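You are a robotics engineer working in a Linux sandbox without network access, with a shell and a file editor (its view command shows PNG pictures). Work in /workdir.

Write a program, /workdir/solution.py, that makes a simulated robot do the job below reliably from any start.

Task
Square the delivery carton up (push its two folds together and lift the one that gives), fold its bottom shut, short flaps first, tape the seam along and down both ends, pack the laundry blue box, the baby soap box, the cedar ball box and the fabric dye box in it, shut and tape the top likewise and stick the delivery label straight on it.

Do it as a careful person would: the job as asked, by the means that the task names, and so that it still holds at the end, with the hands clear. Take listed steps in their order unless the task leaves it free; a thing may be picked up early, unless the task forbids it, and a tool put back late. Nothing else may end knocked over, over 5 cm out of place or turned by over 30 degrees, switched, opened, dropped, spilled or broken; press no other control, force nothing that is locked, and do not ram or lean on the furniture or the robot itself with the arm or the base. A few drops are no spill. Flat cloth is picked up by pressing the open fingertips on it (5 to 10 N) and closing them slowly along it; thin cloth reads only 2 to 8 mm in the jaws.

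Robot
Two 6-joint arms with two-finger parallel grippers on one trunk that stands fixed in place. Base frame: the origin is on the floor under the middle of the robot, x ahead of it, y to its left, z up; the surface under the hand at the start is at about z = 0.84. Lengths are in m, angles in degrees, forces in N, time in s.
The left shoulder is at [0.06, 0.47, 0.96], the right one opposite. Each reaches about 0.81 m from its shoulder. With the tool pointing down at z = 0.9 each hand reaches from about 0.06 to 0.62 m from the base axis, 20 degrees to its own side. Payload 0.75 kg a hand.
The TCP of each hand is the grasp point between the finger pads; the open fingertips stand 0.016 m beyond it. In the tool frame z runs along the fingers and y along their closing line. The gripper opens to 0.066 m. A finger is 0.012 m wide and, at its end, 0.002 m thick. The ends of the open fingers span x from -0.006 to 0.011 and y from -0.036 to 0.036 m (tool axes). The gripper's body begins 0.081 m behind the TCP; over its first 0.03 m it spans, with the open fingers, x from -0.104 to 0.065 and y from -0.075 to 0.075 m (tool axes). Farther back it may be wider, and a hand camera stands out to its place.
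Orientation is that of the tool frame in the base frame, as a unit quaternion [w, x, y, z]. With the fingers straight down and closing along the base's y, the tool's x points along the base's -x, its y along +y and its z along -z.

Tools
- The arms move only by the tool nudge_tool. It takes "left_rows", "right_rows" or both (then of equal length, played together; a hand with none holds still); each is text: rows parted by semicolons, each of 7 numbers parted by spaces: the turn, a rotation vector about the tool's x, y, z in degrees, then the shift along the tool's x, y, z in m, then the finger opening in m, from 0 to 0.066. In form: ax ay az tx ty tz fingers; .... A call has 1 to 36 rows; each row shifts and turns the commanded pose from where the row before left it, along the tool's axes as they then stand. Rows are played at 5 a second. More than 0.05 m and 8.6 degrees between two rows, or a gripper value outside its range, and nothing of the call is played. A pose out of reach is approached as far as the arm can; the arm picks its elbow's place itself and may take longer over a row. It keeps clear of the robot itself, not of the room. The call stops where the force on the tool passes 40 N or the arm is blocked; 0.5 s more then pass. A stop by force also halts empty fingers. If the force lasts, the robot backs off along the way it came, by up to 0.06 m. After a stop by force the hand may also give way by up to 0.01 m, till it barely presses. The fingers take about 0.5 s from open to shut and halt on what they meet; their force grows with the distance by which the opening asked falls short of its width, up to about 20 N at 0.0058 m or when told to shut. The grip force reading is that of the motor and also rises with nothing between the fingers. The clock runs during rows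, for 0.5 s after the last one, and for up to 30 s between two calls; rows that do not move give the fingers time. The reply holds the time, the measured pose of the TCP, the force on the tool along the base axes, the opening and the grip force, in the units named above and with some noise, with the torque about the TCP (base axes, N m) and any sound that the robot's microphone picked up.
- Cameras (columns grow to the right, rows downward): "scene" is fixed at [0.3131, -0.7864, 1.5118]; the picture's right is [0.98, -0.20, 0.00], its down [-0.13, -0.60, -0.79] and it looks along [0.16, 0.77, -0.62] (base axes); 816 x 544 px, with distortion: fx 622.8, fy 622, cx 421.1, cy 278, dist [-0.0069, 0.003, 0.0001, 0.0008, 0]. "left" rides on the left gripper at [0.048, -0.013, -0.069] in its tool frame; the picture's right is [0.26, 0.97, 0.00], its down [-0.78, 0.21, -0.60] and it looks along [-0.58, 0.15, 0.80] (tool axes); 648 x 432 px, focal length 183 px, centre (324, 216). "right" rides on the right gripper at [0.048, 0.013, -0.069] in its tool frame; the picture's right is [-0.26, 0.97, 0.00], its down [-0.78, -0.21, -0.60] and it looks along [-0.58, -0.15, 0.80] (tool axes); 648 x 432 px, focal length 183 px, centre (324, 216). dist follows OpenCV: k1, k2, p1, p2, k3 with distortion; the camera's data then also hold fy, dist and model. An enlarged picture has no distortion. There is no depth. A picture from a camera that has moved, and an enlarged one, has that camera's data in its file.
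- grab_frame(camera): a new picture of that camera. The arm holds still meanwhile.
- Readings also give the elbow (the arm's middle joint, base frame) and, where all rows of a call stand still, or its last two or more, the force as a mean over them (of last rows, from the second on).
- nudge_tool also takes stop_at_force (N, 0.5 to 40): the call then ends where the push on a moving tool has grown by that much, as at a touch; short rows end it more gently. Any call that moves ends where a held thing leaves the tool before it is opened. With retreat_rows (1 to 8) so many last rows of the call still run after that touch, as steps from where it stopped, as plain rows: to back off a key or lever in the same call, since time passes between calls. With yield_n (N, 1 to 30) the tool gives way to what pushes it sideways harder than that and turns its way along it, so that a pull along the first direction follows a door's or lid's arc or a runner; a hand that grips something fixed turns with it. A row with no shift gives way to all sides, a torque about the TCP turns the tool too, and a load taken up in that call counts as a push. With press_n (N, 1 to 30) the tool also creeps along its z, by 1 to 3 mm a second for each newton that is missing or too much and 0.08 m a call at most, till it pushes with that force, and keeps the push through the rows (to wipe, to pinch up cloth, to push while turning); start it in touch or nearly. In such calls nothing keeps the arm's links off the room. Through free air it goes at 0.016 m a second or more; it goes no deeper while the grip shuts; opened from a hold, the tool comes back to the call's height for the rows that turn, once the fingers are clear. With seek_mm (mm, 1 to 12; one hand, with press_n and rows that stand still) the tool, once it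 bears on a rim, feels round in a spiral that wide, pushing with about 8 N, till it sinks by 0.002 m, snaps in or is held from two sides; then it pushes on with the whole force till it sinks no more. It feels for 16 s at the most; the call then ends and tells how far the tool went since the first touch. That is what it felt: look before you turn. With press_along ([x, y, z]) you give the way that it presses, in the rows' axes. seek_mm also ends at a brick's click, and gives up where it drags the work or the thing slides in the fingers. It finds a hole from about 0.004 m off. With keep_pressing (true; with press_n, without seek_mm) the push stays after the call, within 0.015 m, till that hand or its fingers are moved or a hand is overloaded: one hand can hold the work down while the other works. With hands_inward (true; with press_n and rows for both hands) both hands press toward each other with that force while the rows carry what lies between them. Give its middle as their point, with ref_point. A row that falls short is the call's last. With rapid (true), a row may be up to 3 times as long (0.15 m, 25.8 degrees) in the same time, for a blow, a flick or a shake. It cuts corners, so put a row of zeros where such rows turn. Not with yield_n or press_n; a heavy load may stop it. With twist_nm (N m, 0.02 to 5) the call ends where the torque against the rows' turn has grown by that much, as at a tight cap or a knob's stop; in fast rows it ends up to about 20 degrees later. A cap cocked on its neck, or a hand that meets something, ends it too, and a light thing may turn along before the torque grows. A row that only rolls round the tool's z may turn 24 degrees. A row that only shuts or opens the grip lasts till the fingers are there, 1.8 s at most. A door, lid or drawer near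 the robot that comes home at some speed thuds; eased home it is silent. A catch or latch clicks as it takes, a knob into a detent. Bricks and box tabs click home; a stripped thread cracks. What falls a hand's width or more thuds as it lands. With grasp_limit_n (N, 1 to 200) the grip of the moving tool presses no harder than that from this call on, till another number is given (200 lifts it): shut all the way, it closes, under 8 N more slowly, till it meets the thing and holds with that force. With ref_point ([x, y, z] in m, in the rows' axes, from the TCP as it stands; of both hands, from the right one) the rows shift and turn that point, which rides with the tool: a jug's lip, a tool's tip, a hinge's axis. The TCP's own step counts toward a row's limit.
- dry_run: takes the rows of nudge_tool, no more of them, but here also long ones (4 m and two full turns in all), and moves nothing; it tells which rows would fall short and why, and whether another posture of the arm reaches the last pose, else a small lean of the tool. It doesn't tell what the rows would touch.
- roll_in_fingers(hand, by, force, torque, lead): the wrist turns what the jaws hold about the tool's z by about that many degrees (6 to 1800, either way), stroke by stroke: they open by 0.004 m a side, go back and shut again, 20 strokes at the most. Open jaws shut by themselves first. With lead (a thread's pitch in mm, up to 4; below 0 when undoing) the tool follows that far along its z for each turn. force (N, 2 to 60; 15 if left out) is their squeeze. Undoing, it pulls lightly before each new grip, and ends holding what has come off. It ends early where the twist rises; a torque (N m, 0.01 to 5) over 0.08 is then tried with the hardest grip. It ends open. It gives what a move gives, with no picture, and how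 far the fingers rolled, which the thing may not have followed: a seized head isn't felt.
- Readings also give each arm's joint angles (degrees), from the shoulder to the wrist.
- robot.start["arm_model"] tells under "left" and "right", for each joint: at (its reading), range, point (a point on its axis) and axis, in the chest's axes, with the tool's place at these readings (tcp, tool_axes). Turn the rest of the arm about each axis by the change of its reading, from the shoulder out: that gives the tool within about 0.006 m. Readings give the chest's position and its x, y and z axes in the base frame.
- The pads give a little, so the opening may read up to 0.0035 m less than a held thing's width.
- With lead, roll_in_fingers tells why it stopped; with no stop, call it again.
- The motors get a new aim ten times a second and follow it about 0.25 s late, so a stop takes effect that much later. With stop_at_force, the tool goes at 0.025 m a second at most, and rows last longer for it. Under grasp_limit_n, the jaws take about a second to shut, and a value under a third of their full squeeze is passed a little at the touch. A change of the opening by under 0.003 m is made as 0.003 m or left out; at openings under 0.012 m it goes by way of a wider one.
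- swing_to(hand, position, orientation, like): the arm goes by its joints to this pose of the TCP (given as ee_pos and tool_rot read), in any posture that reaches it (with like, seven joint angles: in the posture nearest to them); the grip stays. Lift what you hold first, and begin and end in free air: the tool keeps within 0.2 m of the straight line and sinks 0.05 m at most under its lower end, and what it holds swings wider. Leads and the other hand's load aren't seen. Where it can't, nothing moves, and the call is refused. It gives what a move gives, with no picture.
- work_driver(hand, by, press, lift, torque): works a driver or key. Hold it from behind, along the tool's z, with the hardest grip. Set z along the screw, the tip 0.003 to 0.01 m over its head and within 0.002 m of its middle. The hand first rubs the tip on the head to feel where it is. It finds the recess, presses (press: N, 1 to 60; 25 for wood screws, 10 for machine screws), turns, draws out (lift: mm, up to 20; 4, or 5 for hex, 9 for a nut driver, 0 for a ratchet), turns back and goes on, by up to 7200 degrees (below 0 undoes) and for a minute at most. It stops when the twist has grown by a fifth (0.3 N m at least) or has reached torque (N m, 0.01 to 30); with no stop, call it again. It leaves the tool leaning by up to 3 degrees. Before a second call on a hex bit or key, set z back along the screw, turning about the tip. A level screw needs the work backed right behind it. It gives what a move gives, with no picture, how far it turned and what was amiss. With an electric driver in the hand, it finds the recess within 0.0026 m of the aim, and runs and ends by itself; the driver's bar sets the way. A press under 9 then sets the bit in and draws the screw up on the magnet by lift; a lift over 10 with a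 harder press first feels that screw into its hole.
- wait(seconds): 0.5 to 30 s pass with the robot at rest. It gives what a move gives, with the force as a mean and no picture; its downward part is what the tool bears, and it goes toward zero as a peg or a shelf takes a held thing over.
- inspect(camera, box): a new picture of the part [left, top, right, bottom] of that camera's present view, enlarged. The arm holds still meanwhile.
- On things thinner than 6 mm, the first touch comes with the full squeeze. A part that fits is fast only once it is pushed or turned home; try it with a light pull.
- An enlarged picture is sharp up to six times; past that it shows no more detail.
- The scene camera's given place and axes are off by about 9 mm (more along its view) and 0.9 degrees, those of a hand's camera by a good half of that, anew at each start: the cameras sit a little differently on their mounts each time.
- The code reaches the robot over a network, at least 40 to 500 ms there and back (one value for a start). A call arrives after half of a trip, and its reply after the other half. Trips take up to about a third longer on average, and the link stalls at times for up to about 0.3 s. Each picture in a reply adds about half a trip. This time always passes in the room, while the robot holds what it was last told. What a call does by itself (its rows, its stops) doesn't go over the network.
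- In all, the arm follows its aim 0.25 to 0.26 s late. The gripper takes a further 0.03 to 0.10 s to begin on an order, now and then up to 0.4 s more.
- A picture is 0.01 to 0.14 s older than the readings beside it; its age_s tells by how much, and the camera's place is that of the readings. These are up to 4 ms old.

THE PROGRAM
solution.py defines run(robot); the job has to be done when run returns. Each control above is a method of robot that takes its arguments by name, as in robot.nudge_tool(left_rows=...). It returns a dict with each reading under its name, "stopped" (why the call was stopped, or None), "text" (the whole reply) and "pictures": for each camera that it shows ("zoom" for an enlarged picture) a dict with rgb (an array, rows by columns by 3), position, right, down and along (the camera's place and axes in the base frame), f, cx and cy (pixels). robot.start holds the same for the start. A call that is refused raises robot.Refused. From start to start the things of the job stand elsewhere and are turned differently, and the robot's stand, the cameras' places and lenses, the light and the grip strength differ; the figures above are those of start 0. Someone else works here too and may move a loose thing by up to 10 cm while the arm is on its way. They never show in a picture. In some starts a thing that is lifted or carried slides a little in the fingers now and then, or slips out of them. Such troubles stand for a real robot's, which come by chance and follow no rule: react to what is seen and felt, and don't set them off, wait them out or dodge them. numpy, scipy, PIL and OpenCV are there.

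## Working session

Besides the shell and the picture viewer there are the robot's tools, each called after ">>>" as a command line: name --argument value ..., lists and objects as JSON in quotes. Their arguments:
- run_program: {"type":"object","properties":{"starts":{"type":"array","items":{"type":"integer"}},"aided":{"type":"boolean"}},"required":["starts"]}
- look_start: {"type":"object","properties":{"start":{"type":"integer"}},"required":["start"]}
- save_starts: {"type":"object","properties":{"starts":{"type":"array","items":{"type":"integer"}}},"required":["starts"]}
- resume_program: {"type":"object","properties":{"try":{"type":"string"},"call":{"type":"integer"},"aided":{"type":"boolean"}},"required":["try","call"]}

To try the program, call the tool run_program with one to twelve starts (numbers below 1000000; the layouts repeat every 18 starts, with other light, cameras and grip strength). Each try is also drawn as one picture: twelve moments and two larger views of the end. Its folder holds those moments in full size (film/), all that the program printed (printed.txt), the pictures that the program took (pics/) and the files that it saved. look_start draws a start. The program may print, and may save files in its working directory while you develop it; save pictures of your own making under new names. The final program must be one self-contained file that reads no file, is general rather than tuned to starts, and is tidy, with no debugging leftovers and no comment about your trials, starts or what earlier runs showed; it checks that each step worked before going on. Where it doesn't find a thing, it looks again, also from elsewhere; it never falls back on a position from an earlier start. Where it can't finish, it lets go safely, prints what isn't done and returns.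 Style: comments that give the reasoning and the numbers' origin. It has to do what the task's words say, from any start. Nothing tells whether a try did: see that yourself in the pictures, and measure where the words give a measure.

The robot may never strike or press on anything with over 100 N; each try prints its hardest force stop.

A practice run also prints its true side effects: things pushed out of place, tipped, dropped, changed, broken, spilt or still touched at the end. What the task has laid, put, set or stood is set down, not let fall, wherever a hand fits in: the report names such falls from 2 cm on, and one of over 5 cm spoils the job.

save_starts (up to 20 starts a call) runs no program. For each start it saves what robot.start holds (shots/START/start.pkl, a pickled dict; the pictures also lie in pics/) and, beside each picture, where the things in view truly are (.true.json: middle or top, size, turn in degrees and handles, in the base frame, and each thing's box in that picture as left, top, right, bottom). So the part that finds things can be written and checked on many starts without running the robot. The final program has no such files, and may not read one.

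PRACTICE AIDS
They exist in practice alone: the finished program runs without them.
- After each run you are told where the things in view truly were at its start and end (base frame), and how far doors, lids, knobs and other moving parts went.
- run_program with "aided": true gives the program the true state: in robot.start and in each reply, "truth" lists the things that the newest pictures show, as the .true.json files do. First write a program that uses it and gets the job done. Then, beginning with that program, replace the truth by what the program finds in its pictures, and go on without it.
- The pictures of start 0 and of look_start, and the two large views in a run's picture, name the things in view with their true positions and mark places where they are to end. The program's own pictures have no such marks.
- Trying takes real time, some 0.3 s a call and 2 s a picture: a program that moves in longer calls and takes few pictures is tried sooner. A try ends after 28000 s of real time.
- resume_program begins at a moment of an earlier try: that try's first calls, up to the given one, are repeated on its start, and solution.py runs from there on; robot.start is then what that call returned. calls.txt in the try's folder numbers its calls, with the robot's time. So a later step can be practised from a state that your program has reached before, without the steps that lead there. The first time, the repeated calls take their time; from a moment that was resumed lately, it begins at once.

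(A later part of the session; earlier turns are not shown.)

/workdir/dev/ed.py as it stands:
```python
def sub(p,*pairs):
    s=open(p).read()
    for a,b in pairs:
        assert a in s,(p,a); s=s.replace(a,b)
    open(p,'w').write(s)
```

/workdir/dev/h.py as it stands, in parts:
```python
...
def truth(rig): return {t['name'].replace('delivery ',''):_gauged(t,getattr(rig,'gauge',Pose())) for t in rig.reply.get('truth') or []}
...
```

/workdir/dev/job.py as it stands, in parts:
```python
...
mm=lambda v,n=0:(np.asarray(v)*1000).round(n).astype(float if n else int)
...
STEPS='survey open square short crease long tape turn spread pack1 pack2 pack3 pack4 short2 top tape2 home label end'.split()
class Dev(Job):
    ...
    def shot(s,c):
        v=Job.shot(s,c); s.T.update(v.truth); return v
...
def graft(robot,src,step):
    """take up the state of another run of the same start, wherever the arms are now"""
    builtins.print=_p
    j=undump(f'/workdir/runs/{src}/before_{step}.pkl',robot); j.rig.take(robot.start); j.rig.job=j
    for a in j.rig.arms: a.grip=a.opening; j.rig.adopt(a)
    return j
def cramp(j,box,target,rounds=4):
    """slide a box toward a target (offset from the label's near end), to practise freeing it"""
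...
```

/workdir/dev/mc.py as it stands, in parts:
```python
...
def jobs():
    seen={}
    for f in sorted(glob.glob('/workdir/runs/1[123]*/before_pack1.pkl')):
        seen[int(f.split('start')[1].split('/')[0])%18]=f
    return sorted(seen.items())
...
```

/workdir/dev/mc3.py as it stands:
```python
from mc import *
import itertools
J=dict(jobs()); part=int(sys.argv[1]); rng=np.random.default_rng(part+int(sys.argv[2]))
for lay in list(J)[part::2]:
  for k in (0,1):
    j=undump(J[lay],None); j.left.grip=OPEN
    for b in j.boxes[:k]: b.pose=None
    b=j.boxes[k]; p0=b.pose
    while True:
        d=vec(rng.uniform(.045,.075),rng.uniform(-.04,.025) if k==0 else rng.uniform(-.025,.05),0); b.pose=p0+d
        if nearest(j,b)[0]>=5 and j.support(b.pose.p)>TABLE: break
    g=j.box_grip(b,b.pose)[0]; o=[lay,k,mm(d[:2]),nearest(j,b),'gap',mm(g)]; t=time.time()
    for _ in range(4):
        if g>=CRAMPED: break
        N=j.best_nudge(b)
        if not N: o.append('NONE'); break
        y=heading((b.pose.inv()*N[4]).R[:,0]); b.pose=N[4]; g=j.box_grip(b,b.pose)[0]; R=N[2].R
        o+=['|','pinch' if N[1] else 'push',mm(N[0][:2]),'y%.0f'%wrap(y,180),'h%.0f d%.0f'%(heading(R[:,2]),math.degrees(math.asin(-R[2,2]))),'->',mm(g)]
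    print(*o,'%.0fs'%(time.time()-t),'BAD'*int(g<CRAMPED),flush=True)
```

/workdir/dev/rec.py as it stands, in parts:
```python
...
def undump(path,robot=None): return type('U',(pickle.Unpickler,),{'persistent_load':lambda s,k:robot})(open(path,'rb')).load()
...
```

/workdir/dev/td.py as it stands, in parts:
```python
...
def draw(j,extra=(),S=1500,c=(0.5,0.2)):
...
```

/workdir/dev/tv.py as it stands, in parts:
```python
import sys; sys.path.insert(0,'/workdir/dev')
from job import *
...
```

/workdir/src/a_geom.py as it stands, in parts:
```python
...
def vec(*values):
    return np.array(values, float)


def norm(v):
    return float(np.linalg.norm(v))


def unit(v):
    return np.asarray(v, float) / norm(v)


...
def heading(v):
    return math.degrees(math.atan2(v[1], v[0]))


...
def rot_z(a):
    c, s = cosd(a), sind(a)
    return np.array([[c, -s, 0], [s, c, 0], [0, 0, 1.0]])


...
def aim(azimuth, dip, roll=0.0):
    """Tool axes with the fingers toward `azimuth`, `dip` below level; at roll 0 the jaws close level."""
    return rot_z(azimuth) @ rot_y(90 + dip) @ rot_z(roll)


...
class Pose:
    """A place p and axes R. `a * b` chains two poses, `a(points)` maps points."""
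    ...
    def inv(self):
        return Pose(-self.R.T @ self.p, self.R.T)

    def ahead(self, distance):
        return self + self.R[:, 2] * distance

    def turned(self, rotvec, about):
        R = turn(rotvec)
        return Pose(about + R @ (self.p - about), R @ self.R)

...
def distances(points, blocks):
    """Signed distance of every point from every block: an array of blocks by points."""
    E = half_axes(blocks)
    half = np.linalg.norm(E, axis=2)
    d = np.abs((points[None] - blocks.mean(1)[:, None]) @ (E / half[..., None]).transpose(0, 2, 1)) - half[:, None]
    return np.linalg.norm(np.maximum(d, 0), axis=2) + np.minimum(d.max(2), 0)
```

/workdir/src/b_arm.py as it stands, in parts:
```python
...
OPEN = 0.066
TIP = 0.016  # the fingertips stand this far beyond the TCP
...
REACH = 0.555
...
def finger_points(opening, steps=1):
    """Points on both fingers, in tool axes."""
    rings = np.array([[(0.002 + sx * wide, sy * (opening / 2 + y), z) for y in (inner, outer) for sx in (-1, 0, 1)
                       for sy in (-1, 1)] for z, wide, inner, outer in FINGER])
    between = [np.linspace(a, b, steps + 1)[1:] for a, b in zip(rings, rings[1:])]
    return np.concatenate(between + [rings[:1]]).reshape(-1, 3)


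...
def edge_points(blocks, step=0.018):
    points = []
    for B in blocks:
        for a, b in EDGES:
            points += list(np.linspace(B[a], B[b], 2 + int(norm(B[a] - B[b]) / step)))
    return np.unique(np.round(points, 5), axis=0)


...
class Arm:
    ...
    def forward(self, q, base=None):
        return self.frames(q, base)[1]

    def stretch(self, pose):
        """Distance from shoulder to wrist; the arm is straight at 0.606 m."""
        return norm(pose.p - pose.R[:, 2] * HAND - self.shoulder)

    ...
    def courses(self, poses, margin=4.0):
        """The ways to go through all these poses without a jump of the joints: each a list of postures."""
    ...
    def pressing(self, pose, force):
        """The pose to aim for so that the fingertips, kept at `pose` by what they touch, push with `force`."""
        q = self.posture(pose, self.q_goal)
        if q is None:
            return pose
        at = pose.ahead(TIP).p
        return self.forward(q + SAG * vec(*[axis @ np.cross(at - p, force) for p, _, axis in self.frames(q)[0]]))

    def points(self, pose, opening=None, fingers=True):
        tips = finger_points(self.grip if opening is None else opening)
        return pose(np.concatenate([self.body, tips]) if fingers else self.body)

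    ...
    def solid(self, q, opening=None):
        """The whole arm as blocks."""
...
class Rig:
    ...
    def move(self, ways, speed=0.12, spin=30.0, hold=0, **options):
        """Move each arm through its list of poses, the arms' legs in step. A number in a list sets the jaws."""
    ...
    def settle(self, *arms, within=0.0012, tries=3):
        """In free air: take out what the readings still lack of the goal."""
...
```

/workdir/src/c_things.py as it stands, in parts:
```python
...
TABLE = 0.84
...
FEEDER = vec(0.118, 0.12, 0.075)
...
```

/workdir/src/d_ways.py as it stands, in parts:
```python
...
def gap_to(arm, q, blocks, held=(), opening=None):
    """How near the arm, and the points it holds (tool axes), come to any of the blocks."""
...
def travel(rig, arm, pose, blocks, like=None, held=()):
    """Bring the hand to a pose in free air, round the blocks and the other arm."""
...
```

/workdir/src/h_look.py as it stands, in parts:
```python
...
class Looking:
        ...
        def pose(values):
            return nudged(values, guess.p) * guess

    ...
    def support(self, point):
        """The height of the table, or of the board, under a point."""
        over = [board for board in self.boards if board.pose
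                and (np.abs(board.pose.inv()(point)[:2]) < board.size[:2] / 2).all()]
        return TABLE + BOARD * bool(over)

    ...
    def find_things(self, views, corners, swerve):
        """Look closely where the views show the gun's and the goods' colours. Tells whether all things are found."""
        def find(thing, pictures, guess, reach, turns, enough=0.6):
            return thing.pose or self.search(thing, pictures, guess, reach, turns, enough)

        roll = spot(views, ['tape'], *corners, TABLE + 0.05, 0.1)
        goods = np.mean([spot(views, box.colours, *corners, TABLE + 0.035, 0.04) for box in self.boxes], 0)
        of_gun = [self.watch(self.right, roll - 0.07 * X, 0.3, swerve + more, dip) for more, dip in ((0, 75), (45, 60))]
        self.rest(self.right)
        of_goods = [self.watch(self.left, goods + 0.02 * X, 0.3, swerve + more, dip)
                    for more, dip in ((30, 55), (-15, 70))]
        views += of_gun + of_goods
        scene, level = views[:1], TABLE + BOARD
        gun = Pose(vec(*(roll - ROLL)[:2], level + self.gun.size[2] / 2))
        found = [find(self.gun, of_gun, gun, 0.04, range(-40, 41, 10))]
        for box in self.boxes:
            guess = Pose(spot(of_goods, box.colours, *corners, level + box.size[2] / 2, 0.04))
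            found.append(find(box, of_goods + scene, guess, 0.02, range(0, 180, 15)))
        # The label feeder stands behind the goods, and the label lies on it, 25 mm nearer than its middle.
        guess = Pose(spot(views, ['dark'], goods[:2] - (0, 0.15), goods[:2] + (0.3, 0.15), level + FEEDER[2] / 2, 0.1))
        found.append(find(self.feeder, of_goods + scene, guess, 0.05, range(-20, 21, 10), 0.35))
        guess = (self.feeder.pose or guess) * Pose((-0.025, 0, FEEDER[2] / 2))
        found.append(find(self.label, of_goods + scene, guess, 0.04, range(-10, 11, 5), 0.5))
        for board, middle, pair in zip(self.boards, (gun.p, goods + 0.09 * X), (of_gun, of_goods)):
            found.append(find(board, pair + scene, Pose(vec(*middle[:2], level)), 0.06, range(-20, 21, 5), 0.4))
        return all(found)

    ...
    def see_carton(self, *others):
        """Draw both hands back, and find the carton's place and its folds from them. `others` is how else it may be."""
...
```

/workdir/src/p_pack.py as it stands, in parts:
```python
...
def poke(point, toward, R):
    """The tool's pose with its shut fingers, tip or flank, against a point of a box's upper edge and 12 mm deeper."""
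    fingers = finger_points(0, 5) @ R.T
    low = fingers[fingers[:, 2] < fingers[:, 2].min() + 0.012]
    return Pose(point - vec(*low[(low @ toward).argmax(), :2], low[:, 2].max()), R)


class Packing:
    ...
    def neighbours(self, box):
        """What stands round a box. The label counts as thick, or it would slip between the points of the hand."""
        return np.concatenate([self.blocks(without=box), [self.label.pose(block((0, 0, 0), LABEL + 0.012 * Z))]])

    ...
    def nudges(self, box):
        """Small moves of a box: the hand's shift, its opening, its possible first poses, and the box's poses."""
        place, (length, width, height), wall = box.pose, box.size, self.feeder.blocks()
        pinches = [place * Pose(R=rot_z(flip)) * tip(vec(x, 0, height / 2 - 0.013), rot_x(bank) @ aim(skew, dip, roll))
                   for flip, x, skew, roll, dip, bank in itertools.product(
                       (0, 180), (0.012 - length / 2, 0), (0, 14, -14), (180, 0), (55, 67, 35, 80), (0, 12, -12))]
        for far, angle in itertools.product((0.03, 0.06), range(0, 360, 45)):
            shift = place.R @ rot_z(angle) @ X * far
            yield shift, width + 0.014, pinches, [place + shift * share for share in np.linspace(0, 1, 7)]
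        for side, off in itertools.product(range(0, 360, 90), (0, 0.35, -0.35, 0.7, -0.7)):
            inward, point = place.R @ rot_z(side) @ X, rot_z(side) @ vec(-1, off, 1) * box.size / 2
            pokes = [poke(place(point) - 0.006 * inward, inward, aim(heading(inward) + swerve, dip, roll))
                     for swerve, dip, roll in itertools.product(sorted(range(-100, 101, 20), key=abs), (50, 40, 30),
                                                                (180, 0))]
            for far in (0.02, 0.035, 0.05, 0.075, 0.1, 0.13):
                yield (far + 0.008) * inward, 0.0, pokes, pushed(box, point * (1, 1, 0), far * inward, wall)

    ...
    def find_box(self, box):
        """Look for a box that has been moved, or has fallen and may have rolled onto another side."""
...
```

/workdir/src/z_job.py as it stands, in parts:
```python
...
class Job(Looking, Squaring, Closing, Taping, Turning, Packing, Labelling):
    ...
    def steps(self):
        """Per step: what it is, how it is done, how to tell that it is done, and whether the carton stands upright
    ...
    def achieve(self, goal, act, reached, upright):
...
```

View /tmp/m.png

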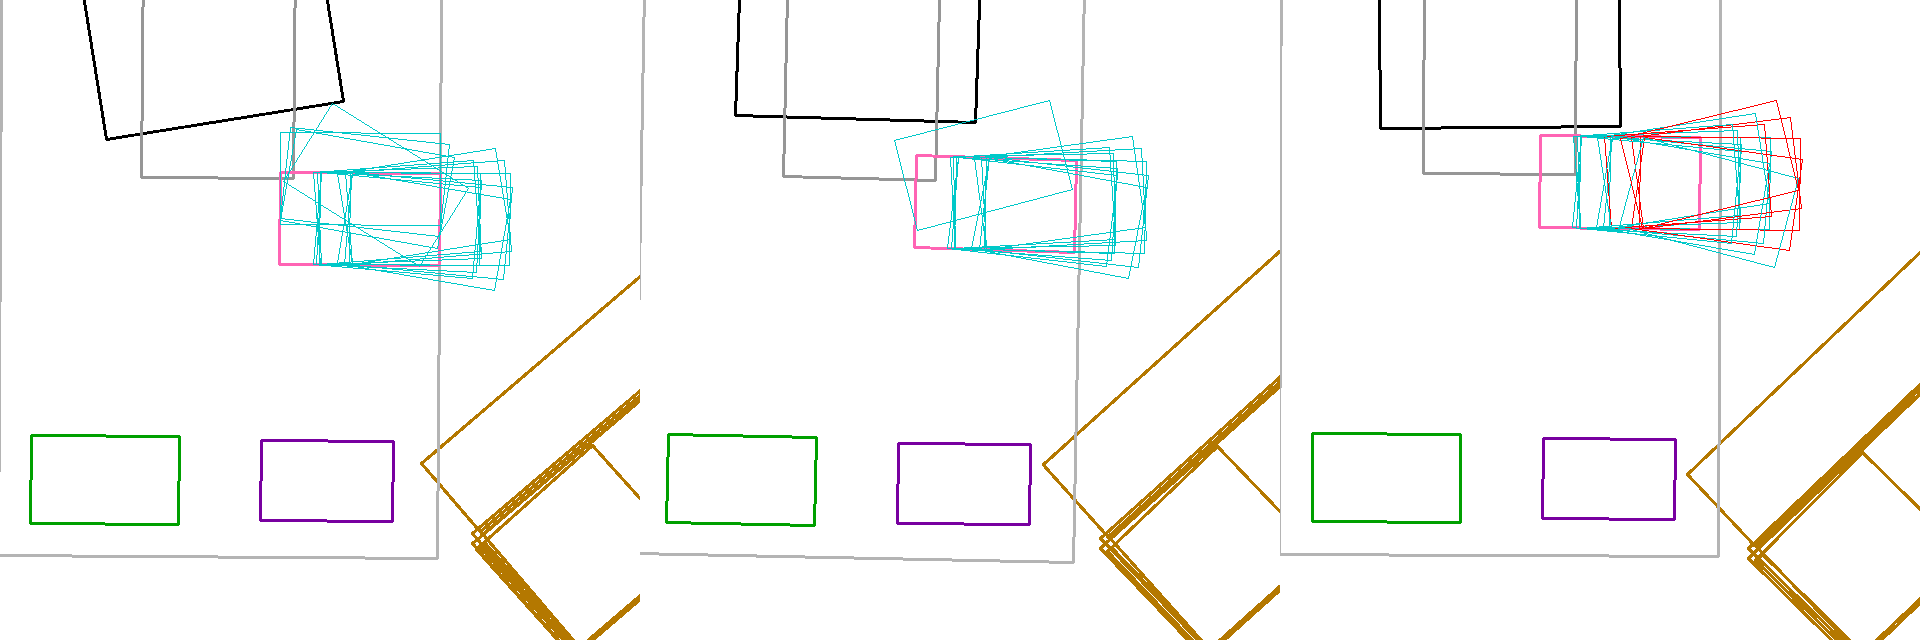

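```bash
cd /workdir; cat > solution.py <<'E'
import sys; sys.path.insert(0,'/workdir/dev')
from job import *
def run(robot):
    j=graft(robot,'134_start3004','pack2'); rig,L=j.rig,j.left; box=j.boxes[1]
    j.see_carton(); j.find_box(box)
    def show(tag):
        v=j.shot('left'); t=v.truth.get(box.name); print(tag,t and (mm(t['centre']),round(t['yaw']),t['tilt']),'tip',mm(L.pose.ahead(TIP).p),'goal',mm(L.goal.ahead(TIP).p),L.force)
    for F,a,dips,rolls in ((6,.010,(45,38,32),(90,-90,60,-60,120,-120)),(6,.010,(28,22),(0,180))):
        o=j.neighbours(box); best=[]
        pl=box.pose*Pose(R=rot_z(180*(box.pose.R[0,1]<0)))
        pt=pl((0,a-box.size[1]/2,box.size[2]/2)); out=pl.R[:,1]; piv=pl((0,-box.size[1]/2,-box.size[2]/2))
        for sw,dip,roll in itertools.product((-10,-25,-40,-55),dips,rolls):
            R=aim(heading(out)+sw,dip,roll); f=finger_points(0)@R.T; P=Pose(pt-f[f[:,2].argmin()],R)
            way=[P,P-out*.04-.01*Z,P+.012*Z-.065*out]
            for c in L.courses(way)[:1]: best.append((min(gap_to(L,q,o,opening=0) for q in c),sw,dip,roll,L.stretch(P),P,c[0]))
        best.sort(key=lambda b:-min(b[0],.005)+abs(b[1])/2e4+abs(abs(b[3])-90)/1e5)
        for b in best[:4]: print(mm(b[0]),b[1:4],mm(b[4]))
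        if best[0][0]<.002: continue
        P,like=best[0][5:]
        j.travel(L,P+.02*Z-.025*out,0.,like); rig.move({L:P+.008*Z-.004*out},speed=0.05); rig.settle(L); rig.move({L:P+.004*Z},speed=.03); show('over')
        rig.move({L:L.pressing(P,-F*Z)},speed=0.03); show('pressed')
        for ang in (15,30,45,55,65,80):
            at=Pose(pt).turned(ang*pl.R[:,0],piv).p
            rig.move({L:L.pressing(P+(at-pt),unit(piv-at)*np.interp(ang,(55,80),(F,0)))},speed=0.04); show(ang)
        rig.move({L:P+.012*Z-.065*out}); show('off')
        j.find_box(box); print(box.size)
        if box.size[2]>.04: break
    else: return
    j.achieve(*j.steps()[STEPS.index('pack2')-1])
E
```

```text
(no output)
```

>>> resume_program --try "133_start3004" --call 404 --aided true

```text
start 3004: the program ran to its end; ended at 649 s after 40 calls; force stops 0; side effects: none; picture: runs/143_start3004/film.png
truly, at the start (base frame, m): delivery carton middle [0.445, -0.115, 0.842], turned -90.0 degrees; laundry blue box middle [0.432, 0.196, 0.869], turned -92.0 degrees; delivery carton inside top [0.4, -0.115, 0.918], turned -90.0 degrees; baby soap box middle [0.427, 0.086, 0.868], turned -92.0 degrees; cedar ball box middle [0.347, 0.199, 0.87], turned -92.0 degrees; fabric dye box middle [0.342, 0.089, 0.867], turned -92.0 degrees; delivery label middle [0.554, 0.136, 0.926], turned -92.0 degrees; delivery carton left bottom flap middle [0.36, -0.08, 0.848], turned to 0.0 degrees (shut 90.0, open 0.0); delivery carton front bottom flap middle [0.356, -0.115, 0.842], turned to 0.0 degrees (shut 90.0, open 0.0); delivery carton left wall middle [0.445, -0.08, 0.848], turned to 2.0 degrees (shut 90.0, open 0.0); delivery carton back bottom flap middle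 [0.356, -0.265, 0.851], turned to 0.0 degrees (shut 90.0, open 0.0); delivery carton back wall middle [0.445, -0.265, 0.851], turned to 178.0 degrees (shut 90.0, open 0.0); delivery carton left top flap middle [0.53, -0.08, 0.848], turned to 0.0 degrees (shut 90.0, open 0.0); delivery carton front top flap middle [0.534, -0.115, 0.842], turned to 0.0 degrees (shut 90.0, open 0.0); goods board middle [0.474, 0.139, 0.845], turned -92.0 degrees; delivery carton back top flap middle [0.534, -0.265, 0.851], turned to 0.0 degrees (shut 90.0, open 0.0)
truly, at the end (base frame, m): delivery carton middle [0.283, -0.177, 0.892], turned 133.0 degrees; laundry blue box middle [0.331, -0.066, 0.865], turned -52.0 degrees; baby soap box middle [0.492, 0.074, 0.868], turned -89.0 degrees; cedar ball box middle [0.347, 0.199, 0.87], turned -92.0 degrees; fabric dye box middle [0.342, 0.089, 0.867], turned -92.0 degrees; delivery label middle [0.554, 0.136, 0.926], turned -92.0 degrees; delivery carton front top flap middle [0.267, -0.192, 0.974], turned to -36.0 degrees (shut 90.0, open 0.0); delivery carton back top flap middle [0.408, -0.05, 0.973], turned to -39.4 degrees (shut 90.0, open 0.0); goods board middle [0.474, 0.139, 0.845], turned -92.0 degrees; label feeder middle [0.58, 0.135, 0.888], turned -92.0 degrees; delivery carton left top flap middle [0.413, -0.203, 0.977], turned to 1.1 degrees (shut 90.0, open 0.0); delivery carton right top flap middle [0.261, -0.041, 0.977], turned to 1.1 degrees (shut 90.0, open 0.0); delivery carton back wall middle [0.391, -0.067, 0.892], turned to 92.6 degrees (shut 90.0, open 0.0); delivery carton right wall middle [0.26, -0.04, 0.892], turned to 87.4 degrees (shut 90.0, open 0.0); delivery carton left wall middle [0.414, -0.203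, 0.892], turned to 87.4 degrees (shut 90.0, open 0.0); delivery carton back bottom flap middle [0.363, -0.093, 0.842], turned to 90.1 degrees (shut 90.0, open 0.0)
truly, parts that move: delivery carton left bottom flap turns from 90 (shut) to 0 (open) degrees: 0 at the start, 0 to 91.6 on the way, 91.6 at the end; delivery carton front bottom flap turns from 90 (shut) to 0 (open) degrees: 0 at the start, 0 to 90.3 on the way, 90.3 at the end; delivery carton left wall turns from 90 (shut) to 0 (open) degrees: 2 at the start, 2 to 87.4 on the way, 87.4 at the end; delivery carton back bottom flap turns from 90 (shut) to 0 (open) degrees: 0 at the start, 0 to 90.1 on the way, 90.1 at the end; delivery carton back wall turns from 90 (shut) to 0 (open) degrees: 178 at the start, 92.6 to 178 on the way, 92.6 at the end; delivery carton left top flap turns from 90 (shut) to 0 (open) degrees: 0 at the start, 0 to 1.1 on the way, 1.1 at the end; delivery carton front top flap turns from 90 (shut) to 0 (open) degrees: 0 at the start, -36 to 0 on the way, -36 at the end; delivery carton back top flap turns from 90 (shut) to 0 (open) degrees: 0 at the start, -39.4 to 0 on the way, -39.4 at the end
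```

```bash
cd /workdir; cat runs/143_start3004/log.txt; tail -5 runs/143_start3004/printed.txt
```

```text
[9] see carton 0.79 [334 -127 891] s 133 sh 87 [-38 2 -36 2] err [1. 0.1 -0.9] -0.1 -0.2 [2 1 0 1]
[12] see baby 0.94 err [0.6 0.2 -0. ] yaw 0.1
[12] see baby 0.72 err [-5.1 1.5 6.1] yaw -2.4
5 (-25, 45, -60) 446
8 (-40, 45, -120) 437
3 (-10, 45, -60) 467
9 (-55, 45, -60) 442
over (array([489, 68, 868]), -89, 0) tip [482 71 893] goal [482 72 893] [-8.3 8. 2.1]
pressed (array([489, 68, 868]), -89, 0) tip [483 72 889] goal [480 74 879] [-1. -0.5 10.7]
15 (array([484, 68, 874]), -89, 16) tip [473 71 891] goal [471 74 881] [9.3 -9.5 -1.1]
30 (array([479, 68, 877]), -89, 27) tip [465 72 891] goal [464 75 881] [7.7 -10. -0.9]
45 (array([475, 68, 878]), -89, 35) tip [457 73 889] goal [457 76 879] [7.7 -9.5 -0.5]
55 (array([473, 68, 879]), -89, 41) tip [454 73 888] goal [453 76 877] [7.6 -8. 0.5]
65 (array([490, 68, 868]), -89, 0) tip [448 72 885] goal [448 74 876] [4. -7.1 -0.3]
80 (array([490, 68, 868]), -89, 0) tip [441 70 877] goal [441 71 871] [1.9 -2.2 5.4]
off (array([490, 68, 868]), -89, 0) tip [419 72 901] goal [417 71 901] [7.1 -9.7 -5.4]
[41] see baby 0.95 err [-0.2 0.2 0. ] yaw -0.0
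[41] see baby 0.50 err [-0.5 2.6 6. ] yaw -10.4
[0.08 0.046 0.034]
1 (-55, 28, 0) 398
-5 (-55, 22, 0) 387
-8 (-40, 28, 0) 394
-10 (-25, 28, 180) 407
```

```bash
cd /workdir; python3 - <<'E'
import sys; sys.path.insert(0,'dev')
from ed import sub
s=open('src/p_pack.py').read()
a=s.index("            pokes = [poke("); b=s.index("            for far in (0.02,")
s=s[:a]+"""            ways = [aim(heading(inward) + swerve, dip, roll) for swerve, dip, roll in itertools.product(
                sorted(range(-165, 181, 15), key=abs), (50, 40, 30), (180, 0))]
            # Fingers that reach over the box hook its edge, if they go down behind it steeply enough.
            pokes = [poke(place(point) - 0.006 * inward, inward, R) for R in ways if R[:, 2] @ (inward - 0.9 * Z) > 0]
"""+s[b:]
open('src/p_pack.py','w').write(s)
sub('src/h_look.py',("""        for board, middle, pair in zip(""","""        if self.label.pose:  # its outline is much clearer than the feeder's
            self.feeder.pose = self.label.pose * Pose((0.025, 0, -FEEDER[2] / 2))
        for board, middle, pair in zip("""))
sub('dev/mc3.py',("j.left.grip=OPEN\n","j.left.grip=OPEN; j.feeder.pose=j.label.pose*Pose((.025,0,-FEEDER[2]/2))\n"),("for k in (0,1):","for k in map(int,sys.argv[3]):"))
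E
python3 dev/build.py |head -1; cd dev; python3 - <<'E'
from mc import *
for lay,f in jobs():
    j=undump(f,None); I=j.label.pose.inv()*j.feeder.pose; print(lay,mm(I.p),round(heading(I.R[:,0])),round(heading(j.label.pose.R[:,0])),end=' | ')
E
(for s in 0 1; do timeout 560 python3 mc3.py $s 0 11 > /tmp/mc_$s.txt 2>&1 & done; wait); cat /tmp/mc_0.txt /tmp/mc_1.txt | cut -c1-220 | grep -v "^[0-9]* 0 .*pinch [^|]*$"
```

```text
2654 lines; 0 over 120
0 [ 26   0 -38] -1 2 | 1 [ 25   0 -38] 1 -1 | 2 [ 27   1 -38] 1 -1 | 3 [ 26   0 -38] 1 1 | 4 [ 30   6 -38] 10 -1 | 5 [ 31   0 -38] -1 0 | 6 [ 26   1 -38] 1 0 | 7 [ 25   1 -38] -2 -1 | 8 [ 30   0 -37] 0 1 | 9 [ 29   2 -38] 0 -1 | 10 [ 26   1 -38] 1 0 | 11 [ 29   7 -38] 10 -1 | 12 [ 32   3 -38] 0 0 | 13 [ 27   2 -38] 1 -1 | 14 [ 32   2 -38] -1 -1 | 15 [ 27   0 -38] 0 1 | 16 [ 26   3 -38] -1 -3 | 17 [ 26   0 -38] 1 0 | 0 1 [ 46 -24] (22, 'feeder') gap -4 | pinch [-30  -1] y0 h-39 d74 -> 6 7s 
0 1 [61 45] (5, 'feeder') gap -13 | push [ -2 108] y-13 h1 d50 -> 2 | pinch [-29   6] y0 h-102 d55 -> 11 19s 
2 1 [54  7] (13, 'feeder') gap -5 | push [-108    2] y-56 h-1 d50 -> 6 10s 
2 1 [ 46 -16] (21, 'feeder') gap -5 | pinch [-30   0] y0 h-41 d74 -> 6 11s 
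4 1 [49 29] (17, 'feeder') gap -5 | push [ -1 -83] y-24 h-45 d40 -> -1000 NONE 5s BAD
4 1 [61 -2] (5, 'feeder') gap -12 | push [  0 -43] y0 h-45 d40 -> -11 NONE 3s BAD
6 1 [60 42] (6, 'feeder') gap -11 | push [ -1 108] y0 h31 d50 -> 6 13s 
6 1 [57 42] (9, 'feeder') gap -8 | push [ -1 108] y0 h46 d50 -> 9 14s 
8 1 [52 22] (15, 'feeder') gap -5 | push [ -1 108] y0 h-15 d50 -> 2 | pinch [-21  21] y0 h-90 d55 -> 11 25s 
8 1 [48 37] (19, 'feeder') gap -5 | push [ -1 108] y20 h0 d50 -> 9 15s 
10 1 [ 55 -14] (12, 'feeder') gap -6 | push [ -1 138] y0 h0 d50 -> 2 | pinch [ 0 30] y0 h-90 d55 -> 11 22s 
10 1 [59 35] (8, 'feeder') gap -10 | push [ -1 108] y0 h15 d50 -> 2 | pinch [-30   0] y0 h-90 d55 -> 11 22s 
12 1 [ 52 -21] (14, 'feeder') gap -5 | pinch [-60   0] y0 h-46 d76 -> 4 7s 
12 1 [ 57 -10] (9, 'feeder') gap -9 | push [ 0 43] y9 h-30 d50 -> -5 | pinch [-24  18] y0 h-67 d35 -> 4 20s 
14 1 [48 19] (19, 'feeder') gap -5 | push [  4 138] y-31 h-46 d50 -> 2 | pinch [-29  -7] y0 h-72 d74 -> 11 15s 
14 1 [54 25] (13, 'feeder') gap -5 | push [  4 138] y-33 h-46 d50 -> 3 | pinch [-29  -6] y0 h-95 d51 -> 11 14s 
16 1 [51 46] (16, 'feeder') gap -4 | pinch [-40  44] y0 h-64 d51 -> 11 14s 
16 1 [ 56 -17] (8, 'feeder') gap -9 | push [-28   1] y-10 h-18 d50 -> -5 | pinch [-59  13] y0 h-58 d76 -> 4 17s 
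1 1 [60 46] (7, 'feeder') gap -11 | push [  3 108] y-16 h-17 d50 -> 3 11s 
1 1 [49 46] (18, 'feeder') gap -5 | push [  3 108] y0 h-17 d50 -> 11 14s 
3 1 [54  7] (12, 'feeder') gap -5 | pinch [-43  42] y0 h41 d74 -> 10 14s 
3 1 [ 61 -23] (6, 'feeder') gap -12 | push [-58   0] y0 h30 d50 -> 6 13s 
5 1 [55 34] (11, 'feeder') gap -7 | push [  1 108] y20 h15 d50 -> 4 14s 
5 1 [54  9] (12, 'feeder') gap -6 | push [-83   0] y-41 h15 d50 -> 5 13s 
7 1 [49  5] (18, 'feeder') gap -5 | push [  1 138] y-29 h-61 d50 -> 2 | pinch [-26  15] y0 h-119 d55 -> 11 25s 
7 1 [51 -5] (15, 'feeder') gap -5 | push [-28   0] y-10 h-16 d50 -> -5 | pinch [-30   5] y0 h-56 d76 -> 4 22s 
9 1 [60 49] (7, 'feeder') gap -9 | push [  1 108] y-20 h-0 d50 -> 4 12s 
9 1 [50 48] (16, 'feeder') gap -4 | pinch [-42  43] y0 h-62 d51 -> 11 14s 
11 1 [ 60 -16] (6, 'feeder') gap -12 | push [-58   1] y-26 h-1 d50 -> -6 | pinch [-18  57] y0 h13 d74 -> 6 31s 
11 1 [46 15] (20, 'feeder') gap -5 | pinch [-30   0] y0 h34 d73 -> 7 14s 
13 1 [ 59 -20] (7, 'feeder') gap -11 | push [-28   1] y-10 h-16 d50 -> -5 | pinch [-34  50] y0 h-57 d76 -> 6 15s 
13 1 [60 31] (6, 'feeder') gap -11 | push [  2 108] y-11 h-16 d50 -> 2 | pinch [-29   6] y0 h-102 d55 -> 11 23s 
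15 1 [49 36] (16, 'feeder') gap -4 | pinch [-43  42] y0 h-68 d31 -> 10 15s 
15 1 [51 35] (15, 'feeder') gap -4 | push [ -1 108] y20 h16 d50 -> 6 14s 
17 1 [ 51 -19] (16, 'feeder') gap -4 | pinch [-30   0] y0 h-46 d76 -> 1 | pinch [-21  21] y0 h-62 d51 -> 5 19s 
17 1 [ 53 -24] (13, 'feeder') gap -4 | pinch [-60   1] y0 h-46 d76 -> 5 7s 
```

```bash
cd /workdir; sed -i 's/Pose((0.025, 0, -FEEDER\[2\] \/ 2))/Pose((0.026, 0, -FEEDER[2] \/ 2))/; s/Pose((-0.025, 0, FEEDER\[2\] \/ 2))/Pose((-0.026, 0, FEEDER[2] \/ 2))/; s/lies on it, 25 mm nearer/lies on it, 26 mm nearer/' src/h_look.py; sed -i 's/Pose((.025,0,/Pose((.026,0,/' dev/mc3.py
cat > solution.py <<'E'
import sys; sys.path.insert(0,'/workdir/dev')
from job import *
def run(robot):
    j=graft(robot,'134_start3004','pack2'); j.verbose=True; j.troubles=0; j.patience=2
    j.feeder.pose=j.label.pose*Pose((.026,0,-FEEDER[2]/2))
    j.see_carton()
    j.achieve(*j.steps()[STEPS.index('pack2')-1])
    for k,t in ((2,(-.002,0.01)),(3,(-.0,-.05))):
        cramp(j,j.boxes[k],vec(*t),6)
        j.achieve(*j.steps()[STEPS.index('pack%d'%(k+1))-1])
    print('done',robot._n)
E
```

```text
(no output)
```

>>> resume_program --try "133_start3004" --call 404 --aided true

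```text
start 3004: the program crashed; ended at 699 s after 52 calls; force stops 0; side effects: none; picture: runs/144_start3004/film.png
truly, at the start (base frame, m): delivery carton middle [0.445, -0.115, 0.842], turned -90.0 degrees; laundry blue box middle [0.432, 0.196, 0.869], turned -92.0 degrees; delivery carton inside top [0.4, -0.115, 0.918], turned -90.0 degrees; baby soap box middle [0.427, 0.086, 0.868], turned -92.0 degrees; cedar ball box middle [0.347, 0.199, 0.87], turned -92.0 degrees; fabric dye box middle [0.342, 0.089, 0.867], turned -92.0 degrees; delivery label middle [0.554, 0.136, 0.926], turned -92.0 degrees; delivery carton left bottom flap middle [0.36, -0.08, 0.848], turned to 0.0 degrees (shut 90.0, open 0.0); delivery carton front bottom flap middle [0.356, -0.115, 0.842], turned to 0.0 degrees (shut 90.0, open 0.0); delivery carton left wall middle [0.445, -0.08, 0.848], turned to 2.0 degrees (shut 90.0, open 0.0); delivery carton back bottom flap middle [0.356, -0.265, 0.851], turned to 0.0 degrees (shut 90.0, open 0.0); delivery carton back wall middle [0.445, -0.265, 0.851], turned to 178.0 degrees (shut 90.0, open 0.0); delivery carton left top flap middle [0.53, -0.08, 0.848], turned to 0.0 degrees (shut 90.0, open 0.0); delivery carton front top flap middle [0.534, -0.115, 0.842], turned to 0.0 degrees (shut 90.0, open 0.0); goods board middle [0.474, 0.139, 0.845], turned -92.0 degrees; delivery carton back top flap middle [0.534, -0.265, 0.851], turned to 0.0 degrees (shut 90.0, open 0.0)
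truly, at the end (base frame, m): delivery carton middle [0.283, -0.177, 0.892], turned 133.0 degrees; laundry blue box middle [0.331, -0.066, 0.865], turned -52.0 degrees; baby soap box middle [0.508, 0.054, 0.868], turned -80.0 degrees; cedar ball box middle [0.347, 0.199, 0.87], turned -92.0 degrees; fabric dye box middle [0.342, 0.089, 0.867], turned -92.0 degrees; delivery label middle [0.554, 0.136, 0.926], turned -92.0 degrees; delivery carton right top flap middle [0.261, -0.041, 0.977], turned to 1.1 degrees (shut 90.0, open 0.0); delivery carton front top flap middle [0.267, -0.192, 0.974], turned to -36.0 degrees (shut 90.0, open 0.0); delivery carton back top flap middle [0.408, -0.05, 0.973], turned to -39.4 degrees (shut 90.0, open 0.0); delivery carton right wall middle [0.26, -0.04, 0.892], turned to 87.4 degrees (shut 90.0, open 0.0); delivery carton left top flap middle [0.413, -0.203, 0.977], turned to 1.1 degrees (shut 90.0, open 0.0); delivery carton back wall middle [0.391, -0.067, 0.892], turned to 92.6 degrees (shut 90.0, open 0.0); delivery carton right bottom flap middle [0.287, -0.067, 0.846], turned to 90.0 degrees (shut 90.0, open 0.0); delivery carton left wall middle [0.414, -0.203, 0.892], turned to 87.4 degrees (shut 90.0, open 0.0); delivery carton front bottom flap middle [0.311, -0.151, 0.842], turned to 90.3 degrees (shut 90.0, open 0.0); delivery carton back bottom flap middle [0.363, -0.093, 0.842], turned to 90.1 degrees (shut 90.0, open 0.0)
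truly, parts that move: delivery carton left bottom flap turns from 90 (shut) to 0 (open) degrees: 0 at the start, 0 to 91.6 on the way, 91.6 at the end; delivery carton front bottom flap turns from 90 (shut) to 0 (open) degrees: 0 at the start, 0 to 90.3 on the way, 90.3 at the end; delivery carton left wall turns from 90 (shut) to 0 (open) degrees: 2 at the start, 2 to 87.4 on the way, 87.4 at the end; delivery carton back bottom flap turns from 90 (shut) to 0 (open) degrees: 0 at the start, 0 to 90.1 on the way, 90.1 at the end; delivery carton back wall turns from 90 (shut) to 0 (open) degrees: 178 at the start, 92.6 to 178 on the way, 92.6 at the end; delivery carton left top flap turns from 90 (shut) to 0 (open) degrees: 0 at the start, 0 to 1.1 on the way, 1.1 at the end; delivery carton front top flap turns from 90 (shut) to 0 (open) degrees: 0 at the start, -36 to 0 on the way, -36 at the end; delivery carton back top flap turns from 90 (shut) to 0 (open) degrees: 0 at the start, -39.4 to 0 on the way, -39.4 at the end
```

```bash
cd /workdir; cat runs/144_start3004/log.txt | awk '!(/^\[[0-9]+\] see (baby|cedar|fabric) 0/ && $1==p){print}{p=$1}'; tail -5 runs/144_start3004/printed.txt
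```

```text
[9] see carton 0.78 [334 -127 892] s 133 sh 87 [-38 2 -36 2] err [1. 0.1 -0.8] -0.2 -0.2 [2 1 0 1]
[12] see baby 0.00 err [-63.3 11.2 -0. ] yaw -3.2
[15] see baby 0.93 err [1.2 -0.2 0. ] yaw 0.0
nudge [0 -28 0] 0.0 h-44 d40 to [490 48 868] -89
[25] see baby 0.93 err [-0.5 -0.3 0. ] yaw -0.2
nudge [28 -1 0] 0.0 h-47 d40 to [496 58 868] -55
[39] see baby 0.83 err [-0.2 1.4 0. ] yaw -0.7
! pack the baby soap box: the hand does not fit round the baby soap box
 at call 39 pick_box:154 < pack:270 < <lambda>:40 < attempt:82
[46] see carton 0.78 [334 -126 892] s 133 sh 87 [-38 2 -36 1] err [0.7 0.5 -0.6] -0.1 -0.3 [2 1 0 0]
! pack the baby soap box: not yet
! pack the baby soap box: the hand does not fit round the baby soap box
 at call 46 pick_box:154 < pack:270 < <lambda>:40 < attempt:82
[53] see carton 0.77 [334 -126 892] s 133 sh 87 [-38 2 -36 1] err [0.7 0.3 -0.6] -0.1 -0.3 [2 1 0 0]
! pack the baby soap box: not yet
! pack the baby soap box: the hand does not fit round the baby soap box
 at call 53 pick_box:154 < pack:270 < <lambda>:40 < attempt:82
Traceback (most recent call last):

 File "/workdir/src/z_job.py", line 82, in attempt
 act()
 ~~~^^

 File "/workdir/src/z_job.py", line 40, in <lambda>
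 return f'pack the {box.name}', lambda: self.pack(box, end, side), lambda: not box.pose, True
 ~~~~~~~~~^^^^^^^^^^^^^^^^

 File "/workdir/src/p_pack.py", line 270, in pack
 self.pick_box(box)
 ~~~~~~~~~~~~~^^^^^

 File "/workdir/src/p_pack.py", line 154, in pick_box
 raise Trouble(f'the hand does not fit round the {box.name}')

a_geom.Trouble: the hand does not fit round the baby soap box


During handling of the above exception, another exception occurred:


Traceback (most recent call last):

 File "<frozen runpy>", line 203, in _run_module_as_main

 File "<frozen runpy>", line 88, in _run_code


 File "solution.py", line 7, in run
 j.achieve(*j.steps()[STEPS.index('pack2')-1])
 ~~~~~~~~~^^^^^^^^^^^^^^^^^^^^^^^^^^^^^^^^^^^^

 File "/workdir/src/z_job.py", line 72, in achieve
 self.attempt(goal, act)
 ~~~~~~~~~~~~^^^^^^^^^^^

 File "/workdir/src/z_job.py", line 85, in attempt
 self.troubled()
 ~~~~~~~~~~~~~^^

 File "/workdir/dev/job.py", line 24, in troubled
 if s.troubles>s.patience: raise SystemError('enough')
 ^^^^^^^^^^^^^^^^^^^^^^^^^^^

SystemError: enough
```

```bash
cd /workdir/dev; ls ../runs/144_start3004/looks | head; cat > /tmp/why.py <<'E'
import sys; sys.path.insert(0,'/workdir/dev')
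from td import *
j,views,b,pose,P=undump('/workdir/runs/144_start3004/looks/015_baby_soap_box.pkl',None)[:5]
j=undump('/workdir/runs/144_start3004/trouble_039.pkl',None); b=j.boxes[1]; b.pose=Pose(vec(.4902,.0678,.868),rot_z(-89.4))
L=j.left; o=j.neighbours(b); ex=[]
outline=edge_points(b.parts,.01); outline=outline[outline[:,2]>0]
for shift,op,starts,places in j.nudges(b):
    if op: continue
    gaps=[distances(p(outline),o).min() for p in places]
    if min(gaps)<0 or j.support(places[-1].p)==TABLE: continue
    best=(-1,None,None)
    for pose in starts:
        way=[pose,pose+shift,pose+shift/2,pose.ahead(-.04),pose.ahead(-.04)+shift]
        if max(map(L.stretch,way))<REACH:
            for c in L.courses(way)[:1]:
                g=[gap_to(L,q,o,opening=0) for q in c]
                if min(g)>best[0]: best=(min(g),pose,c[int(np.argmin(g))],int(np.argmin(g)))
    if best[1] is None or abs(norm(shift)-.043)>.003 and abs(norm(shift)-.108)>.003: continue
    q=best[2]; D=distances(L.points(L.forward(q),0),o); bk,i=np.unravel_index(D.argmin(),D.shape)
    print('  ',mm(shift[:2]),'to',mm(places[-1].p[:2]-b.pose.p[:2]),'yaw',round(heading(places[-1].R[:,0])),'h',round(heading(best[1].R[:,2])),'d%.0f'%math.degrees(math.asin(-best[1].R[2,2])),'gap',mm(best[0]),'at',best[3],'block',bk,mm(L.points(Pose(),0)[i]))
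    if shift[1]>.1 and len(ex)<1: ex.append((L.solid(q,0),(0,0,255)))
cv2.imwrite('/tmp/m.png',draw(j,ex,c=(j.table_edge+.16,j.boards[1].pose.p[1]-.05),S=1600))
E
python3 /tmp/why.py
```

```text
009_carton.pkl
012_baby_soap_box.pkl
015_baby_soap_box.pkl
025_baby_soap_box.pkl
039_baby_soap_box.pkl
046_carton.pkl
053_carton.pkl
   [  0 -43] to [  0 -35] yaw -89 h -29 d40 gap 9 at 1 block 24 [-15  18 -20]
   [  0 -43] to [ -3 -34] yaw -94 h -29 d40 gap 5 at 1 block 24 [-19  24 -35]
   [  0 -43] to [ -6 -32] yaw -99 h -29 d30 gap 2 at 3 block 22 [ 64 -25 -76]
   [ 0 43] to [ 0 35] yaw -89 h -29 d50 gap -1 at 3 block 5 [ 27 -75 -97]
   [ -1 108] to [ -1 100] yaw -89 h -29 d50 gap -2 at 1 block 24 [ 23 -24 -35]
   [ 0 43] to [ 1 35] yaw -92 h -44 d50 gap 0 at 3 block 5 [ -8 -75 -97]
   [ -1 108] to [ 4 99] yaw -97 h -44 d50 gap -1 at 1 block 24 [-19  24 -35]
   [ 0 43] to [-4 34] yaw -84 h -14 d50 gap 0 at 0 block 5 [  25  -30 -165]
   [ -1 108] to [-14  95] yaw -69 h -29 d50 gap -2 at 1 block 24 [-19  24 -35]
   [ 0 43] to [ 1 34] yaw -92 h -29 d50 gap 0 at 3 block 5 [ -8 -75 -72]
   [ -1 108] to [ 3 98] yaw -96 h -29 d50 gap 0 at 3 block 5 [ -8 -75 -72]
   [ 0 43] to [-7 32] yaw -80 h -29 d50 gap 1 at 3 block 5 [ 10  75 -97]
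   [ -1 108] to [-21  83] yaw -54 h -44 d50 gap -4 at 2 block 24 [  2  27 -50]
   [-43   0] to [-35   0] yaw -89 h -29 d50 gap -17 at 0 block 19 [  2 -18 -20]
   [-108   -1] to [-100   -1] yaw -89 h -29 d50 gap -17 at 0 block 19 [  2 -18 -20]
   [-43   0] to [-32   4] yaw -100 h 1 d50 gap -10 at 0 block 19 [-15  18 -20]
   [-108   -1] to [-86  10] yaw -128 h 1 d50 gap -10 at 0 block 19 [-15  18 -20]
   [-43   0] to [-32  -4] yaw -78 h -59 d50 gap -22 at 0 block 19 [15 12 -6]
   [-108   -1] to [-86 -12] yaw -50 h -59 d50 gap -22 at 0 block 19 [15 12 -6]
   [-43   0] to [-25   5] yaw -107 h -14 d50 gap -3 at 0 block 19 [  2 -24 -35]
   [-108   -1] to [-67   6] yaw -145 h -14 d50 gap -3 at 0 block 19 [  2 -24 -35]
   [-43   0] to [-25  -6] yaw -72 h -74 d50 gap -27 at 0 block 19 [  2 -12  -6]
   [-108   -1] to [-67  -7] yaw -33 h -74 d50 gap -27 at 0 block 19 [  2 -12  -6]
```

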